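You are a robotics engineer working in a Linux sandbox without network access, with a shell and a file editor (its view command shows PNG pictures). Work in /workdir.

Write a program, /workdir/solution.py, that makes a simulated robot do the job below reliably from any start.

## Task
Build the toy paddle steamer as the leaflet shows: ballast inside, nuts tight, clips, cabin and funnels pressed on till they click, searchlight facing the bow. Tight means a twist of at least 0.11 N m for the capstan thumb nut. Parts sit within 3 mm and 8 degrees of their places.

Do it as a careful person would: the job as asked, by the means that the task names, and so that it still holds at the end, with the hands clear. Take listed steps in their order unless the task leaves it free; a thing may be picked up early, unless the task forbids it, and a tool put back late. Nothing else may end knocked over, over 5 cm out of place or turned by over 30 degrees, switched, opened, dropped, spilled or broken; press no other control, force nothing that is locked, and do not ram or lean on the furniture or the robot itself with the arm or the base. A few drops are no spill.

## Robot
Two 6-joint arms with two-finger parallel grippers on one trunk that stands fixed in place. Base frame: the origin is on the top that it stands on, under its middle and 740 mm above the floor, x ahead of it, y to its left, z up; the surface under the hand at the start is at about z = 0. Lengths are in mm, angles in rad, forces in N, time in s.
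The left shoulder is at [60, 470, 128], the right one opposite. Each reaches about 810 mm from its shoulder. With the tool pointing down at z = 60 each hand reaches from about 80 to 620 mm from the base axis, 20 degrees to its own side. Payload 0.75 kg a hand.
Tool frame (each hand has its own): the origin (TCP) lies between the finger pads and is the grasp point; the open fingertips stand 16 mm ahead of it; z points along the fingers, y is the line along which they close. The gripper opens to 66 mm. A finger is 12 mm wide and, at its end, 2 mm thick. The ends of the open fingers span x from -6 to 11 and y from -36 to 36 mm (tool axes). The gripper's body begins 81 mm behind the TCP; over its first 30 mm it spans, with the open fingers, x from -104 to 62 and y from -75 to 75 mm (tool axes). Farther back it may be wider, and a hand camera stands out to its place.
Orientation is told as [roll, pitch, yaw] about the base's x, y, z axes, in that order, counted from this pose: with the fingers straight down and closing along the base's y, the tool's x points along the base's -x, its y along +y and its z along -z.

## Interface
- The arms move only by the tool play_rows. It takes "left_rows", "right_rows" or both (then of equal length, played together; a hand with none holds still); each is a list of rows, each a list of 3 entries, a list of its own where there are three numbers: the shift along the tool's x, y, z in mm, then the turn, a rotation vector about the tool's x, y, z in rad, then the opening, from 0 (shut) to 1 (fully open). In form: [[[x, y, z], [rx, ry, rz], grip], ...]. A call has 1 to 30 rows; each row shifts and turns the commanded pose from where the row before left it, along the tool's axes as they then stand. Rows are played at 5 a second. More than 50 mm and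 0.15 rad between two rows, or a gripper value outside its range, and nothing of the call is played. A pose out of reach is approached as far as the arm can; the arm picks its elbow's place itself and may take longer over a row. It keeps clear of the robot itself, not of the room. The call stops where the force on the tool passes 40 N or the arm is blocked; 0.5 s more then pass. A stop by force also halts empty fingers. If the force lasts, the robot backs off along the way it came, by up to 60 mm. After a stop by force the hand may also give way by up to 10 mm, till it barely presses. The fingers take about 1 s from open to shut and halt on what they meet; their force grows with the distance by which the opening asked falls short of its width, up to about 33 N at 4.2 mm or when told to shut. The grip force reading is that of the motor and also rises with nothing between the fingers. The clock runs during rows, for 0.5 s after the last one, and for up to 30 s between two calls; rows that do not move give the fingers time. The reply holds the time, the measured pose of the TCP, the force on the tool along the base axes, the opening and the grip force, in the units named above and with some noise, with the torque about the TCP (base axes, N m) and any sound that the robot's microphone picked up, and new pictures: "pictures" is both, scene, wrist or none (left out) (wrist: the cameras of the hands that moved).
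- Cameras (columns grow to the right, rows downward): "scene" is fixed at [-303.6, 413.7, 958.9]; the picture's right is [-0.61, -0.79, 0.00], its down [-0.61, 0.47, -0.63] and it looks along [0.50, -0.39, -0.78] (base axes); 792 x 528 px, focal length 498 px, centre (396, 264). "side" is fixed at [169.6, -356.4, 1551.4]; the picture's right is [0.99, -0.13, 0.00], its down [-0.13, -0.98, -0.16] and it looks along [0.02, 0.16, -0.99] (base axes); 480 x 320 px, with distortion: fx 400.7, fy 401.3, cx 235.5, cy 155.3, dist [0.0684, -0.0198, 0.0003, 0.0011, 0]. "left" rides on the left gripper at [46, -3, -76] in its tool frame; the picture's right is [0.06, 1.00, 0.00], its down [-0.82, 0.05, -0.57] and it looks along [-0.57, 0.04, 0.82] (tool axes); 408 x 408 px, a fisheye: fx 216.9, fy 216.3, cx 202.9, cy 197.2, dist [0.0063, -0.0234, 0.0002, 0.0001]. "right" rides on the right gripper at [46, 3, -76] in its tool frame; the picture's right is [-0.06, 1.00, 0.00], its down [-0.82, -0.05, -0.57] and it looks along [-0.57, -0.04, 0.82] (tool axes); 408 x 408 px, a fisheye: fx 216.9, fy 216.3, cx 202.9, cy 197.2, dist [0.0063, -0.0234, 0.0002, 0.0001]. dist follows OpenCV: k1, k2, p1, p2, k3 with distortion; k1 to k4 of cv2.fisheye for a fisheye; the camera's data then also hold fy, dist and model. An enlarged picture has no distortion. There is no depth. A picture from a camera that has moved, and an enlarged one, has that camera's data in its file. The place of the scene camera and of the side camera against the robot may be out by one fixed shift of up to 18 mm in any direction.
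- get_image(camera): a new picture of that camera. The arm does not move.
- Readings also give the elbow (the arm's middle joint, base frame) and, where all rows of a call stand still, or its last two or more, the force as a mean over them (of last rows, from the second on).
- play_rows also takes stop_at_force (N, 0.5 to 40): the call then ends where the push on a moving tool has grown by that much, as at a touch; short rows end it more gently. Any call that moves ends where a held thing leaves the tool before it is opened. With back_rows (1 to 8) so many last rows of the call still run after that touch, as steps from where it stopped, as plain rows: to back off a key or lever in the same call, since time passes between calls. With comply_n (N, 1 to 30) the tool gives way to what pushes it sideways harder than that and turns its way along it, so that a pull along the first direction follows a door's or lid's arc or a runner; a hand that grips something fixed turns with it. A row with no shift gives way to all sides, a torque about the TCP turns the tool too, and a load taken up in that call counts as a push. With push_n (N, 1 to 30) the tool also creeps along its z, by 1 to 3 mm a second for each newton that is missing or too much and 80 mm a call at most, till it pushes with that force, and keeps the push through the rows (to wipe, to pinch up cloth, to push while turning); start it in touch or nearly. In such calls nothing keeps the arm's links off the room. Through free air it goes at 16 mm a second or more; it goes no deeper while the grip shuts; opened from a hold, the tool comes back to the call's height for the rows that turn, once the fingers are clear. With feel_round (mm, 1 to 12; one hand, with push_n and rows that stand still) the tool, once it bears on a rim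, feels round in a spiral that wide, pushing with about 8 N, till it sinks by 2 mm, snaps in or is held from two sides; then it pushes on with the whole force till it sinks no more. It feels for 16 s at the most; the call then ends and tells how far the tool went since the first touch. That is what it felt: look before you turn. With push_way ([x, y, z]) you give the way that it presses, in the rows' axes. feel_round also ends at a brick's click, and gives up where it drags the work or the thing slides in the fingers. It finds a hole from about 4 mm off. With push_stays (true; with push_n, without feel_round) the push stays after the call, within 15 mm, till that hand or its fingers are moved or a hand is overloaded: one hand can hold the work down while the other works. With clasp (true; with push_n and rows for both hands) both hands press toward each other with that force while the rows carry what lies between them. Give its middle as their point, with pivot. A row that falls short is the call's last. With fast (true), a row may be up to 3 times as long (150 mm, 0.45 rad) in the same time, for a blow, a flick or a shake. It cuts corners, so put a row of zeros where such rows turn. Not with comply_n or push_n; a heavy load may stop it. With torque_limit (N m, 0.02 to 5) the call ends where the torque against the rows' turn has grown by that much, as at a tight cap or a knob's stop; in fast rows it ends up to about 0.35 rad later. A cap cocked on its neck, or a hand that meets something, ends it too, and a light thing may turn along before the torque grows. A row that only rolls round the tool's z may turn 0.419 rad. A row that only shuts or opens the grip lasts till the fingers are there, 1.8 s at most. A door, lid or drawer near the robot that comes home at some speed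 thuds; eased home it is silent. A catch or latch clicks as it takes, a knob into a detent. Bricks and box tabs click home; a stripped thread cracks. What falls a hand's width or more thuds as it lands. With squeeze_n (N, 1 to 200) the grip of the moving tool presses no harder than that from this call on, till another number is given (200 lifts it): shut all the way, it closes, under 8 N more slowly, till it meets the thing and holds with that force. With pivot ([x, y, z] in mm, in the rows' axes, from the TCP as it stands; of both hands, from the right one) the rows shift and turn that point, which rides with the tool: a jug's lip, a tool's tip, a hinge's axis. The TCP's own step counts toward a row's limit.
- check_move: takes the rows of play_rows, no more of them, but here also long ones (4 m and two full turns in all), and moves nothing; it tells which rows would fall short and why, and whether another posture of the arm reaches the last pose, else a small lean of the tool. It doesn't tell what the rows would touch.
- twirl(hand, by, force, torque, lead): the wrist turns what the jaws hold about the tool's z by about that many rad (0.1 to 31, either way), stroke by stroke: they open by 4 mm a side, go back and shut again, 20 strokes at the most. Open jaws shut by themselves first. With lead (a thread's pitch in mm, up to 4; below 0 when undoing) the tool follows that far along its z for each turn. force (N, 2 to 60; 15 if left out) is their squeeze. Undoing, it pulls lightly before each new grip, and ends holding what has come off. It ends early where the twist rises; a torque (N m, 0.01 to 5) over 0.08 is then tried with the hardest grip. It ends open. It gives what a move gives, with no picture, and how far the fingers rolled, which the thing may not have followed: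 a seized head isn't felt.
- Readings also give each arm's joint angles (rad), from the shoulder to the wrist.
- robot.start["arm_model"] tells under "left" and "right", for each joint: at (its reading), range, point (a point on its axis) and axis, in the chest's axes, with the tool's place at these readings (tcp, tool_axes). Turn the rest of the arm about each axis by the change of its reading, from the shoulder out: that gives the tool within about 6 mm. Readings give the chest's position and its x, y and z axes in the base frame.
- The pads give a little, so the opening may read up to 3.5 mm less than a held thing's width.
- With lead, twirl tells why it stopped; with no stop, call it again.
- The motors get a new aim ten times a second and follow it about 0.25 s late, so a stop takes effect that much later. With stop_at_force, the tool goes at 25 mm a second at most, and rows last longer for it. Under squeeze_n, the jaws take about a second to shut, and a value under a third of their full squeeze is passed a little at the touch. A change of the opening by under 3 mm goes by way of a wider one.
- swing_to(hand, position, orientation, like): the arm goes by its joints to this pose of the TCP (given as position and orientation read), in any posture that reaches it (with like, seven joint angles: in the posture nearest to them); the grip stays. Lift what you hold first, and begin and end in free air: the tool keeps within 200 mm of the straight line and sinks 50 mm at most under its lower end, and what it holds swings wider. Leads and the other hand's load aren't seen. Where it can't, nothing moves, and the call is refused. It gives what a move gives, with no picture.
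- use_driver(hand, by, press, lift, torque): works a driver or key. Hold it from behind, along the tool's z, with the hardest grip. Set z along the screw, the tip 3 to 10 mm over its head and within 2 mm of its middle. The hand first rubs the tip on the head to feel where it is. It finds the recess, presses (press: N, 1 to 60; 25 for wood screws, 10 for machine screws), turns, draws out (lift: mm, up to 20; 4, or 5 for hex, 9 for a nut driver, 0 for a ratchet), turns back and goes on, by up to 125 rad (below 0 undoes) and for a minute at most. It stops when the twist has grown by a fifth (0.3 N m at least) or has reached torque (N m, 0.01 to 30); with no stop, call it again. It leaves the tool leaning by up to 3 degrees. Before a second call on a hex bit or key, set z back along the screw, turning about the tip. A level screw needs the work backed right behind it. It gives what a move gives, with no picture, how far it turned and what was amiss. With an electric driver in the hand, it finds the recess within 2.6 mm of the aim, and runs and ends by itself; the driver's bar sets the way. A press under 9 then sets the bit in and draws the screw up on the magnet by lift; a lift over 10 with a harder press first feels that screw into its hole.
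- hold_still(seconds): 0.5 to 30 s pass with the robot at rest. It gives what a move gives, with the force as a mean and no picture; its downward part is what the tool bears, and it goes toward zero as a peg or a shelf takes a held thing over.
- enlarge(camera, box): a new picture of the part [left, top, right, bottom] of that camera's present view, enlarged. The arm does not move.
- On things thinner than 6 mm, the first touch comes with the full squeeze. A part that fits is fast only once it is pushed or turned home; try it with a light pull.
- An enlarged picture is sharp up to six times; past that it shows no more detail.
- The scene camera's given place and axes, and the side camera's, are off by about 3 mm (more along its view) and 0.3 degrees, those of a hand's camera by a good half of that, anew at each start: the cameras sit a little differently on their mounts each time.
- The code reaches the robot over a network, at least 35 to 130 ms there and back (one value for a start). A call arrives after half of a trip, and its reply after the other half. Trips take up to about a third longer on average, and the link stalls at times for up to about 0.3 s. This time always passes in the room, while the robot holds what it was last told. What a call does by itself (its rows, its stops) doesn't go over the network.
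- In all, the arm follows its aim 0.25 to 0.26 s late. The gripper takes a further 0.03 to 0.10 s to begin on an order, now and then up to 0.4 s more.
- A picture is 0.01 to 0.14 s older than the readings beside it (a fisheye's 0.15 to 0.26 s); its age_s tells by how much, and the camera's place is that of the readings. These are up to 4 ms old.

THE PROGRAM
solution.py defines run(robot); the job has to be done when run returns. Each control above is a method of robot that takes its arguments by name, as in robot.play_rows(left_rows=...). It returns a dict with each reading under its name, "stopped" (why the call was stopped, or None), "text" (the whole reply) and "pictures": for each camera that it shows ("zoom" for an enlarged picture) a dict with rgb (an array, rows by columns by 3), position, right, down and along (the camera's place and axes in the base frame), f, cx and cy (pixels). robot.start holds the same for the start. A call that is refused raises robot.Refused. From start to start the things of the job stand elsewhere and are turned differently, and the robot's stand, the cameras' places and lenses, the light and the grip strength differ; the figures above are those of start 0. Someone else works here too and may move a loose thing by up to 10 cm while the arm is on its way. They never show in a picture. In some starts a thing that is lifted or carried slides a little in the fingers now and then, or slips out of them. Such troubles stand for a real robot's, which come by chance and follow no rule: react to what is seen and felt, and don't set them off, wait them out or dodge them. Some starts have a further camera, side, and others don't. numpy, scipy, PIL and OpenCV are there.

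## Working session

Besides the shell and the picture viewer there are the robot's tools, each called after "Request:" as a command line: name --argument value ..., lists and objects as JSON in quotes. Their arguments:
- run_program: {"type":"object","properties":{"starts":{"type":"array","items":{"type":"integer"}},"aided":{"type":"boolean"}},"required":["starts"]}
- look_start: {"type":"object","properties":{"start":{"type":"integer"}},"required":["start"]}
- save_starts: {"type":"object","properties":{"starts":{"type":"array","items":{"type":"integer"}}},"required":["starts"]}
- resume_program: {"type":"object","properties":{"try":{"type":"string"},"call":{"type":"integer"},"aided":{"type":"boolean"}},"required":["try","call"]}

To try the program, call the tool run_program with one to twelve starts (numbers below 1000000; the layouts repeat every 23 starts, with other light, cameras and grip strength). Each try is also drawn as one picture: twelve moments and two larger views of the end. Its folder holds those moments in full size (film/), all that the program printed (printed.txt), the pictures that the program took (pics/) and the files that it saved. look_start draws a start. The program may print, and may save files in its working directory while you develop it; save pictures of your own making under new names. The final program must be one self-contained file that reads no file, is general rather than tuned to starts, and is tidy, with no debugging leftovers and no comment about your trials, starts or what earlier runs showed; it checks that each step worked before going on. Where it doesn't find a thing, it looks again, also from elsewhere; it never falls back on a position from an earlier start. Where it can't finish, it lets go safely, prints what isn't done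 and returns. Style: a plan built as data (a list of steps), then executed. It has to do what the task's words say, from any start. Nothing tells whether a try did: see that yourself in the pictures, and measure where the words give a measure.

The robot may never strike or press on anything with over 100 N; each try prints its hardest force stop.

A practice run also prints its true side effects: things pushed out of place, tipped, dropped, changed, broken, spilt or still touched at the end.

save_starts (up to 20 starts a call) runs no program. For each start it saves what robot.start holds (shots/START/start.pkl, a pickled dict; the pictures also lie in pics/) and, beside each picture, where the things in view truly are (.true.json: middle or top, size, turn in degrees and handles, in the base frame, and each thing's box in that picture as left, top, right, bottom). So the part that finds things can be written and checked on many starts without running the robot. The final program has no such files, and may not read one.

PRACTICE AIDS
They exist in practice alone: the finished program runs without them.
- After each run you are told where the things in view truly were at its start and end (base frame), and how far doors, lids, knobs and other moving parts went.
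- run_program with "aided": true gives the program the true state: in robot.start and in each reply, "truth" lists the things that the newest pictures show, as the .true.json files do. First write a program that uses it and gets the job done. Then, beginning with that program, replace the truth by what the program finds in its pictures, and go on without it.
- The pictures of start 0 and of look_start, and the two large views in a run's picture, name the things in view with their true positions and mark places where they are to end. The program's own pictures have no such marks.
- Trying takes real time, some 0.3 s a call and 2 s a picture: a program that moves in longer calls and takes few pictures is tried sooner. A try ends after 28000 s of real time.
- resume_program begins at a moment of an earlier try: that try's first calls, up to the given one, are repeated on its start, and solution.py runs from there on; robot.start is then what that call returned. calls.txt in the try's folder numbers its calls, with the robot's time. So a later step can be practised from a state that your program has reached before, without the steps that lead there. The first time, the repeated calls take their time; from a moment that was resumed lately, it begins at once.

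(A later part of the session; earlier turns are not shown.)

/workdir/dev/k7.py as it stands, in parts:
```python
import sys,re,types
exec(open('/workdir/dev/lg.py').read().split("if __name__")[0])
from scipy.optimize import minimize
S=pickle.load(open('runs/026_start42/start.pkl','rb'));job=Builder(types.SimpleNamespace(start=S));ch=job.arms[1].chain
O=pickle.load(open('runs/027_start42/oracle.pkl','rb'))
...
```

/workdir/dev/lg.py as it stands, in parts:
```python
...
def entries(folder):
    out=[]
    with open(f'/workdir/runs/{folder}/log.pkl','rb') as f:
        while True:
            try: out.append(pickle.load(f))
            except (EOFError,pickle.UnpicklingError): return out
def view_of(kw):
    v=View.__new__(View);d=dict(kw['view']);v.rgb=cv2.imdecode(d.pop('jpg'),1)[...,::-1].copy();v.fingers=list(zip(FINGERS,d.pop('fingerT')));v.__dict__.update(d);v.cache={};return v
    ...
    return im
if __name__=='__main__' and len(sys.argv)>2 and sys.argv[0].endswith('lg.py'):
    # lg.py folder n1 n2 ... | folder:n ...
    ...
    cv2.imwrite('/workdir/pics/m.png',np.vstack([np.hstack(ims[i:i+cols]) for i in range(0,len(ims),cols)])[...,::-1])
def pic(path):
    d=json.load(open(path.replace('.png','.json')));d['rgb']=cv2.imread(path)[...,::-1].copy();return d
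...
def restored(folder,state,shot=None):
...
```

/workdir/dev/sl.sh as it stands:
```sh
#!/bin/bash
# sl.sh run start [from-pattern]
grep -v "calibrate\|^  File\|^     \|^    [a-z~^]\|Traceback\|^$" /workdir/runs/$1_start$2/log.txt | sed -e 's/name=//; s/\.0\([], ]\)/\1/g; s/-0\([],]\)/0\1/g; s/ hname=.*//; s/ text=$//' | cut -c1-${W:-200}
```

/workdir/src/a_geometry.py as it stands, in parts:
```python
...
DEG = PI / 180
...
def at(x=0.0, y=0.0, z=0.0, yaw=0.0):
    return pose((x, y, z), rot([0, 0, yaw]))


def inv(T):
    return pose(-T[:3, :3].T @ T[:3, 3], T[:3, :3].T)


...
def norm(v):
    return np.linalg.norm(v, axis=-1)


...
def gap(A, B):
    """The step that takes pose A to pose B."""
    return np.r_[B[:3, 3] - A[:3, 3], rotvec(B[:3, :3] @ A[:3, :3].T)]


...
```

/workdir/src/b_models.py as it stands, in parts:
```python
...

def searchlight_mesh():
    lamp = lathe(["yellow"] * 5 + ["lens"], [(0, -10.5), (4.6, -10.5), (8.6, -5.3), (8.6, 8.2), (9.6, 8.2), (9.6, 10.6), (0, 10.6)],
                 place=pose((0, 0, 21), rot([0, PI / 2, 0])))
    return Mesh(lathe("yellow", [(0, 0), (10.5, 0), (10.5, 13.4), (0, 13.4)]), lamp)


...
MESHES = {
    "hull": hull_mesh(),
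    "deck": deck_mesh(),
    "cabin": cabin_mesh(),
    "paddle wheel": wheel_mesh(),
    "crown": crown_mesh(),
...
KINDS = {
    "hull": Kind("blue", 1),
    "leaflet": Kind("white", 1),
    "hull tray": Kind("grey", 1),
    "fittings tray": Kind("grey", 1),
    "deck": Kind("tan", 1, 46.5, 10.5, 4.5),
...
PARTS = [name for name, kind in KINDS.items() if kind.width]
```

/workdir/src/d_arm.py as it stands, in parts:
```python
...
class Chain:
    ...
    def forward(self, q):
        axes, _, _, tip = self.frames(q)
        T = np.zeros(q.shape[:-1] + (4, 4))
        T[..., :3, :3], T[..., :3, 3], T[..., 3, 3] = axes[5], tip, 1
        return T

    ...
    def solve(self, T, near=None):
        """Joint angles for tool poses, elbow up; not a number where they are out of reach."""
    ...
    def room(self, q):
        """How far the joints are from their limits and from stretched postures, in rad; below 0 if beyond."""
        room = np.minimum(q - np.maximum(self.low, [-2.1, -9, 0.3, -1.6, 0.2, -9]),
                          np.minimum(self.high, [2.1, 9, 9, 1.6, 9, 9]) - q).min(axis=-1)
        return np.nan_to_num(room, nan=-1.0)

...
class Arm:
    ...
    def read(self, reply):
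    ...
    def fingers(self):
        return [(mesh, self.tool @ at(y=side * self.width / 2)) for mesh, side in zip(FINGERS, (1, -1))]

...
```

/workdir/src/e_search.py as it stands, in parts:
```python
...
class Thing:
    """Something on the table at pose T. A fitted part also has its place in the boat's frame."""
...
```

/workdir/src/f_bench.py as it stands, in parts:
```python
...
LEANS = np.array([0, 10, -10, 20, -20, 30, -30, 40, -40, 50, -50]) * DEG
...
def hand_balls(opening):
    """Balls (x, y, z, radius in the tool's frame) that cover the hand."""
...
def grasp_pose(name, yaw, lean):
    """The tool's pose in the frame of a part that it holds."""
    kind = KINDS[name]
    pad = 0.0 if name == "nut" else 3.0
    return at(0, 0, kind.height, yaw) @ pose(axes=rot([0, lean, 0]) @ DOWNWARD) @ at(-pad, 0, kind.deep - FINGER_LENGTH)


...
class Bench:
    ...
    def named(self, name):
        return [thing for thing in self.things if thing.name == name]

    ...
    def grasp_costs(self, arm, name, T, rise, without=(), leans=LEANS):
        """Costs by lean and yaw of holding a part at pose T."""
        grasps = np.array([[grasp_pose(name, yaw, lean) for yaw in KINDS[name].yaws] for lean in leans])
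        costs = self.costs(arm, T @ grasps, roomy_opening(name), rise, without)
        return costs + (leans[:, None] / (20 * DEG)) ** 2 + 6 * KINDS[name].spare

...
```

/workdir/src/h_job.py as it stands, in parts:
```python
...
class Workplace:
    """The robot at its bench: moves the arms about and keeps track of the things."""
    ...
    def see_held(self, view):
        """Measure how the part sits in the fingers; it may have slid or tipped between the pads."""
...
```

```bash
cd /workdir; cat > dev/k9.py <<'E'
import sys
exec(open('/workdir/dev/lg.py').read().split("if __name__")[0]); exec("def pic(path):"+open('/workdir/dev/lg.py').read().split("def pic(path):")[1])
job=restored('026_start42',17);B=job.bench;t=B.named('searchlight')[0];arm=job.arms[1]
t.T=at(117-8,-610,0,98*DEG)
print(t.T[:3,3],arm.offsets/DEG,arm.chain.low.round(2),arm.chain.high.round(2))
c=B.grasp_costs(arm,'searchlight',t.T,55,[t])
G=t.T@np.array([[grasp_pose('searchlight',y,l) for y in KINDS['searchlight'].yaws] for l in LEANS])
q=arm.chain.solve(G);Tt=arm.chain.forward(q-arm.offsets);b=hand_balls(66)
P=b[:,:3]@np.swapaxes(Tt[...,:3,:3],-1,-2)+Tt[...,None,:3,3];rad=norm(P[...,:2]-arm.chain.shoulder[:2]);z=P[...,2]
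m=(np.hypot(np.maximum(rad-108,0),np.maximum(z-74,0))+np.minimum(np.maximum(rad-108,z-74),0)-b[:,3]-2).min(-1)
for i,l in enumerate(LEANS): print(round(l/DEG),c[i].round(0),m[i].round(0),arm.chain.room(q[i]).round(2))
E
python3 dev/k9.py; W=150 dev/sl.sh 024 19 | awk '/== step 17/,/== step 18/' | grep -E "plan|grip|seat|trouble"
```

```text
[ 109. -610.    0.] [-0.82 -0.51  0.1   2.73  2.67  0.67] [-3.05 -1.62 -0.16 -3.05 -1.83 -3.06] [3.05 1.42 2.91 3.05 2.2  3.05]
0 [689. 192.  75. 258.] [  9. -16.   5. -16.] [0.11 0.35 0.36 0.36]
10 [1237.  249.  126.  206.] [ -2. -19.  13. -14.] [0.23 0.34 0.47 0.39]
-10 [312. 125. 470. 288.] [ 21. -14.  -4. -18.] [0.05 0.38 0.26 0.34]
20 [1878.  294.  330.  136.] [-16. -23.  25. -12.] [0.13 0.35 0.57 0.43]
-20 [  inf   64. 1087.  277.] [ 33. -13. -15. -22.] [0.02 0.42 0.15 0.34]
30 [2641.  296.  661.   68.] [-38. -26.  37.  -9.] [0.03 0.17 0.67 0.48]
-30 [  inf   21. 1849.  233.] [ 40. -10. -29. -25.] [-0.01  0.45  0.05  0.2 ]
40 [  inf   inf 1019.   21.] [-61. -28.  38.  -9.] [-0.06  0.03  0.76  0.53]
-40 [ inf   4.  inf 177.] [ 39.  -7. -45. -28.] [-0.02  0.31 -0.05  0.05]
50 [  inf   inf 1275.   83.] [-87. -32.  36.  -3.] [-0.11 -0.08  0.76  0.59]
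-50 [inf  7. inf inf] [ 38.  -5. -65. -29.] [-0.03  0.2  -0.11 -0.06]
#341 t1384 c925 plan searchlight cost=13.45 lean=-50 yaw=90 side=right at=[109.55,-608.33,-1.3] relay=None
#343 t1392 c928 plan searchlight cost=9.56 lean=-40 yaw=90 side=right at=[108.73,-609,3.1] relay=None
#345 t1394 c930 plan searchlight cost=9.15 lean=-40 yaw=90 side=right at=[108.02,-610.2,3.78] relay=None
#347 t1396 c932 plan searchlight cost=9.62 lean=-40 yaw=90 side=right at=[109.18,-610.09,5.83] relay=None
#350 t1409 c945 grip searchlight width=0 miss=[-2.71,1.93,25.66,0,0.01,0] shift=[-1.52,-0.38,0.35,0,0.01,0]
#351 t1414 c948 trouble what=Missing('the searchlight is not where it was')
#353 t1416 c950 plan searchlight cost=45.54 lean=-40 yaw=270 side=right at=[103.13,-616.2,-0.81] relay=[430,-400,4]
#356 t1428 c953 plan searchlight cost=18.4 lean=-50 yaw=90 side=right at=[107.65,-617.35,-1.4] relay=None
#359 t1449 c967 grip searchlight width=0 miss=[-2.62,5.08,36.85,0.01,0.01,-0.03] shift=[-0.19,0.01,-0.1,0,0,0]
#360 t1454 c970 trouble what=Missing('the searchlight is not where it was')
#362 t1462 c973 plan searchlight cost=24.4 lean=-50 yaw=90 side=right at=[104.75,-616.6,-3.43] relay=None
#365 t1481 c987 grip searchlight width=0 miss=[-2.93,2.29,36.3,0.01,0,0] shift=[-0.28,0.12,-0.09,0,0,0]
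#366 t1486 c990 trouble what=Missing('the searchlight is not where it was')
#368 t1494 c993 plan searchlight cost=48.23 lean=-50 yaw=90 side=right at=[105.22,-616.36,-1.53] relay=None
#371 t1514 c1007 grip searchlight width=0.1 miss=[-3.89,1.7,38.11,0,0.02,0.01] shift=[0.06,-0.43,-0.3,0,0,0]
#372 t1519 c1010 trouble what=Missing('the searchlight is not where it was')
#374 t1527 c1013 plan searchlight cost=33.94 lean=-50 yaw=90 side=right at=[105.14,-616.48,-2.95] relay=None
#377 t1545 c1027 grip searchlight width=0 miss=[-3.13,2.41,37.24,0.01,0.02,0] shift=[-0.09,0.01,-0.1,0,0,0]
#378 t1550 c1030 trouble what=Missing('the searchlight is not where it was')
#380 t1558 c1033 plan searchlight cost=48.2 lean=-40 yaw=270 side=right at=[106.32,-616.36,-0.72] relay=[430,-400,4]
#384 t1577 c1046 grip searchlight width=0 miss=[2.64,2.37,29.74,0.03,-0.02,-0.01] shift=[0.1,0.1,-0.1,0,0,0]
#385 t1582 c1049 trouble what=Missing('the searchlight is not where it was')
#388 t1587 c1051 plan searchlight cost=52.95 lean=-40 yaw=270 side=right at=[106.21,-615.64,0] relay=[430,-400,4]
#391 t1594 c1053 plan searchlight cost=38.2 lean=-50 yaw=90 side=right at=[107.46,-617.89,-0.92] relay=None
#394 t1615 c1067 grip searchlight width=0.1 miss=[-3.38,2.79,35.91,0.02,0.01,0.03] shift=[-0.18,0.31,-0.09,0,0,0]
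#395 t1620 c1070 trouble what=Missing('the searchlight is not where it was')
#397 t1627 c1073 plan searchlight cost=38.58 lean=0 yaw=180 side=right at=[104.56,-616.68,-4.08] relay=None
#401 t1640 c1081 grip searchlight width=19.6 miss=[0.26,0.26,0.28,0,0,0] shift=[-0.01,-0.01,-0.3,0,0,0]
#411 t1674 c1104 seat searchlight support=0.97 paint=0.83 across=0.31 along=0.11 turn=[0.05,-0.12,-0.76]
```

View /workdir/runs/026_start42/pics/000_scene.png

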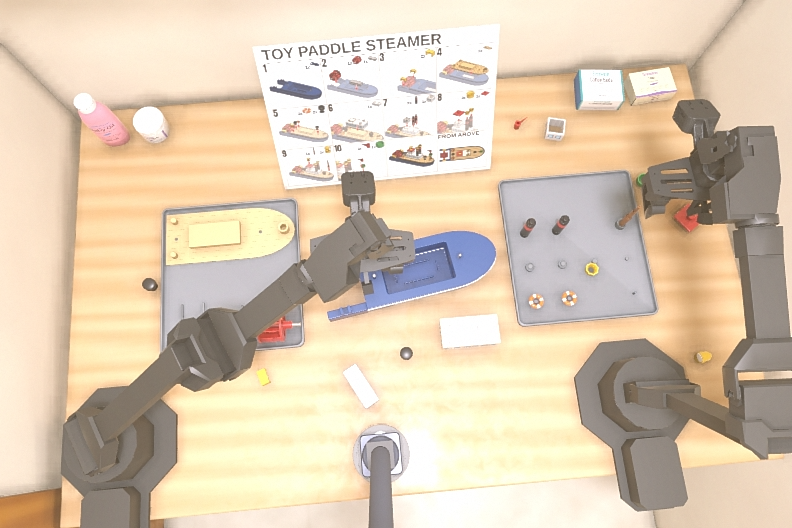

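```bash
cd /workdir; cat dev/tr.py | head -20; python3 dev/tr.py 026_start42 1157 1164 | cut -c1-200; python3 dev/lg.py 026_start42 430 432 434 w=1500
```

```text
import pickle,sys,numpy as np
np.set_printoptions(precision=2,suppress=True,linewidth=220)
def traces(folder):
    out=[]
    with open(f'/workdir/runs/{folder}/trace.pkl','rb') as f:
        while True:
            try: out.append(pickle.load(f))
            except (EOFError,pickle.UnpicklingError): return out
if __name__=='__main__':
    a,b=int(sys.argv[2]),int(sys.argv[3])
    for e in traces(sys.argv[1]):
        if a<=e['c']<=b and e['aim'] is not None:
            print(e['c'],f"t{e['t']:.0f}",e['side'][0],'tool',e['tool'][:3,3].round(1),'lag',((e['aim']-e['told'])*1000).round(0).astype(int),'mid',(e['edges'].mean(0)*1000).round(0).astype(int),'half',(np.diff(e['edges'],axis=0)[0]*500).round(0).astype(int),'F',e['force'].round(0).astype(int),'M',e['torque'],'w',e['width'],e['grasp'])
1157 t1687 r tool [ 117.  -614.3   82. ] lag [ -7  52  24  -4 -81  38] mid [ -3  83  17 -15 -98  51] half [ 3 16  9  2  2  3] F [-1  0 -6] M [-0.03, -0.22, 0.09] w 20.0 26.8
1158 t1694 r tool [315.6 -58.4 196.5] lag [   4   19  146  -51 -152  141] mid [ -3  68  26  -6 -83  41] half [ 3 16  2  2  2  3] F [-3 -9 -2] M [-0.14, 0.03, -0.13] w 20.0 26.7
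1159 t1695 r tool [313.1 -57.6 161.3] lag [  3  -1  57 -30 -57  60] mid [ -3  68  26  -6 -83  41] half [ 3 16  2  2  2  3] F [0 2 3] M [-0.14, 0.09, -0.13] w 20.0 27.1
1162 t1698 r tool [310.7 -76.6 167. ] lag [  2 -34  55 -33 -55  65] mid [  0 -17  55 -27 -54  57] half [ 3 16  2  2  2  3] F [3 9 1] M [-0.16, 0.03, -0.13] w 20.0 27.1
1164 t1700 r tool [310.6 -77.3 167.7] lag [  4 -12  48 -32 -49  65] mid [  0 -18  53 -30 -53  62] half [ 3 16  2  2  2  3] F [1 2 0] M [0.15, 0.01, 0.15] w 20.0 26.8
```

View /workdir/pics/m.png

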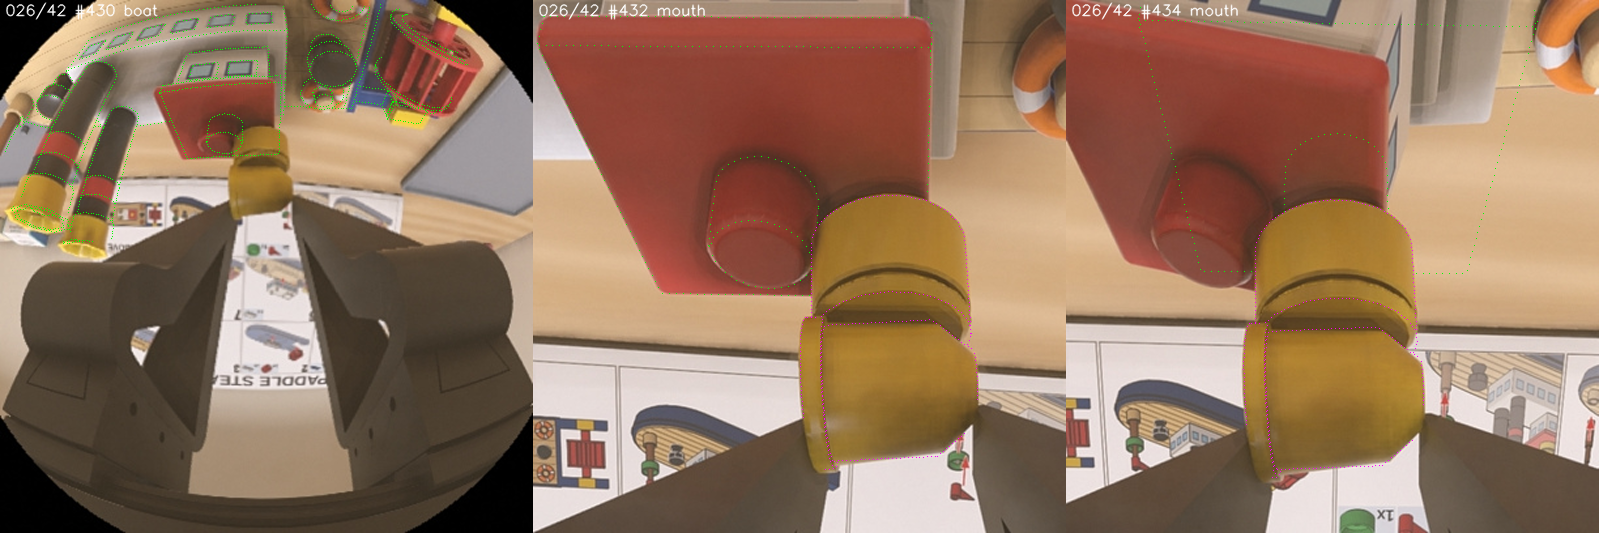

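```bash
cd /workdir; cat > dev/k10.py <<'E'
import sys,types,collections
exec(open('/workdir/dev/lg.py').read().split("if __name__")[0])
LAST={}
def log(tag,**kw): LAST.update(kw)
R=[]
for f in sys.argv[1:]:
    E=entries(f)
    for n,(tag,kw) in enumerate(E):
        if tag=='boat': B=[(MESHES[nm],kw['T']@inv([T for a,T,s in kw['things'] if a=='hull'][0])@T) for nm,T,s in kw['things']]
        if tag=='held': F=inv(view_of(kw).fingers[0][1]);H,TL,S0=F@kw['T'],F@kw['tool'],kw['support'][1]
        if tag=='dip' and kw['name']!='deck':
            v=view_of(kw);F=v.fingers[0][1];job=Workplace.__new__(Workplace);job.holder=types.SimpleNamespace(tool=F@TL);job.held=Thing(kw['name'],at());job.in_hand=inv(TL)@H
            before=F@H;v.fingers=v.fingers+B;job.see_held(v);after=F@TL@job.in_hand
            nxt=next(t for t,k in E[n+1:] if t in('dip','boat','trouble'));last=nxt!='dip'
            R.append((f,n,kw['name'],last,S0,*LAST['support'],LAST['seen'],np.degrees(np.arccos(min(after[2,2],1))),np.degrees(np.arccos(min(before[2,2],1))),gap(before,after)[:3],kw['miss']))
pickle.dump(R,open('/tmp/R.pkl','wb'))
for nm in PARTS:
    r=[x for x in R if x[2]==nm]
    if r: print(nm.ljust(13),len(r),'drop',np.percentile([x[4]-x[5] for x in r],[50,95,100]),'fit',np.percentile([x[6] for x in r],[0,5,50]),'tilt',np.percentile([x[8] for x in r],[50,95,100]).round(),'dz',np.percentile([x[10][2] for x in r],[0,5,50,95,100]).round(1))
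for x in R:
    if x[8]>7 or x[6]<.6 or norm(x[10])>2.5: print(x[0][:3],x[0][9:],x[1],x[2],x[3],np.round(x[4:7],2),x[7],round(x[8]),x[10].round(1),x[11][:3].round(1))
E
time python3 dev/k10.py $(ls -d runs/02[56]_start* | xargs -n1 basename) | cut -c1-150
```

```text
cabin         29 drop [0.01 0.05 0.06] fit [0.75 0.77 0.85] tilt [1. 2. 2.] dz [-0.6 -0.5  0.   0.3  0.9]
paddle wheel  27 drop [0.01 0.05 0.08] fit [0.73 0.74 0.78] tilt [2. 2. 3.] dz [-0.4 -0.2  0.1  0.5  0.6]
funnel        63 drop [-0.    0.02  0.04] fit [0.74 0.75 0.82] tilt [1. 2. 4.] dz [-2.  -0.4 -0.1  0.2  0.4]
wheelhouse    36 drop [0.01 0.03 0.06] fit [0.81 0.83 0.88] tilt [1. 2. 3.] dz [-0.4 -0.3  0.1  0.3  0.5]
roof          44 drop [-0.    0.02  0.05] fit [0.8  0.8  0.86] tilt [1. 2. 2.] dz [-0.4 -0.3 -0.   0.6  0.8]
ballast       24 drop [0.   0.05 0.05] fit [0.91 0.92 0.95] tilt [1. 2. 4.] dz [-1.1 -1.1 -0.4  0.1  0.8]
mast          30 drop [0.01 0.05 0.14] fit [0.87 0.91 0.95] tilt [1. 2. 3.] dz [-5.2 -0.4 -0.1  0.2  0.3]
searchlight   40 drop [0.   0.02 0.02] fit [0.92 0.92 0.96] tilt [1. 3. 4.] dz [-0.6 -0.5 -0.   0.2  0.2]
clip          47 drop [0.   0.03 0.04] fit [0.91 0.92 0.97] tilt [1. 3. 4.] dz [-0.9 -0.6 -0.2  0.5  0.9]
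crown         57 drop [-0.03  0.01  0.03] fit [0.86 0.89 0.93] tilt [2. 4. 5.] dz [-0.4 -0.4 -0.   0.4  0.4]
nut           131 drop [-0.01  0.02  0.31] fit [0.81 0.86 0.91] tilt [1. 6. 8.] dz [-3.7 -0.3  0.   0.6  5.9]
basket        21 drop [0.   0.02 0.03] fit [0.87 0.87 0.9 ] tilt [2. 3. 3.] dz [-0.6 -0.5 -0.1  0.3  0.5]
life ring     84 drop [0.02 0.07 0.1 ] fit [0.94 0.96 1.01] tilt [1. 3. 5.] dz [-0.8 -0.5 -0.1  0.4  1. ]
pennant       27 drop [-0.    0.22  0.3 ] fit [0.88 0.93 0.96] tilt [ 2. 17. 23.] dz [-0.3 -0.2 -0.1  1.5  2.7]
025 24 526 pennant False [0.94 0.64 0.96] 138 23 [-0.2 -4.1  2.1] [ 3.1 -0.2 -1.9]
025 24 527 pennant True [0.94 0.64 0.96] 132 23 [-0.2 -4.3  2.7] [ 4.6  0.4 -2.5]
025 27 203 nut False [0.9  0.82 0.93] 198 2 [-0.3 -0.8 -3.7] [-1.  -0.6  0. ]
025 34 300 funnel False [0.82 0.83 0.83] 242 3 [-1.2 -1.4 -2. ] [ 2.1  1.4 -3.1]
025 38 351 mast False [0.95 0.81 0.95] 251 1 [-0.5 -0.  -5.2] [ 0.7  0.1 -1.2]
026 21 154 nut True [0.91 0.6  0.81] 218 1 [-2.5  5.1  5.9] [ 3.6  0.1 -5.4]
026 22 207 nut True [0.89 0.87 0.87] 205 6 [-1.9 -1.7  0.2] [7.7 0.7 0.4]
026 59 212 nut True [0.89 0.89 0.89] 206 6 [-1.8  1.9  0. ] [8.6 0.7 2.9]
026 62 167 nut True [0.91 0.85 0.85] 198 6 [-1.4  2.1  0.6] [4.4 2.4 1.3]
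026 62 174 nut False [0.87 0.86 0.86] 205 7 [-1.3  1.8  0.8] [5.1 0.1 0.3]
026 62 175 nut False [0.87 0.86 0.86] 202 8 [-1.6  2.1  0.6] [5.7 0.1 0.2]
026 62 176 nut True [0.87 0.86 0.86] 203 8 [-1.4  2.5  0.6] [ 6.5 -0.5  0.5]
real	3m47.812s
user	3m45.837s
sys	0m0.373s
```

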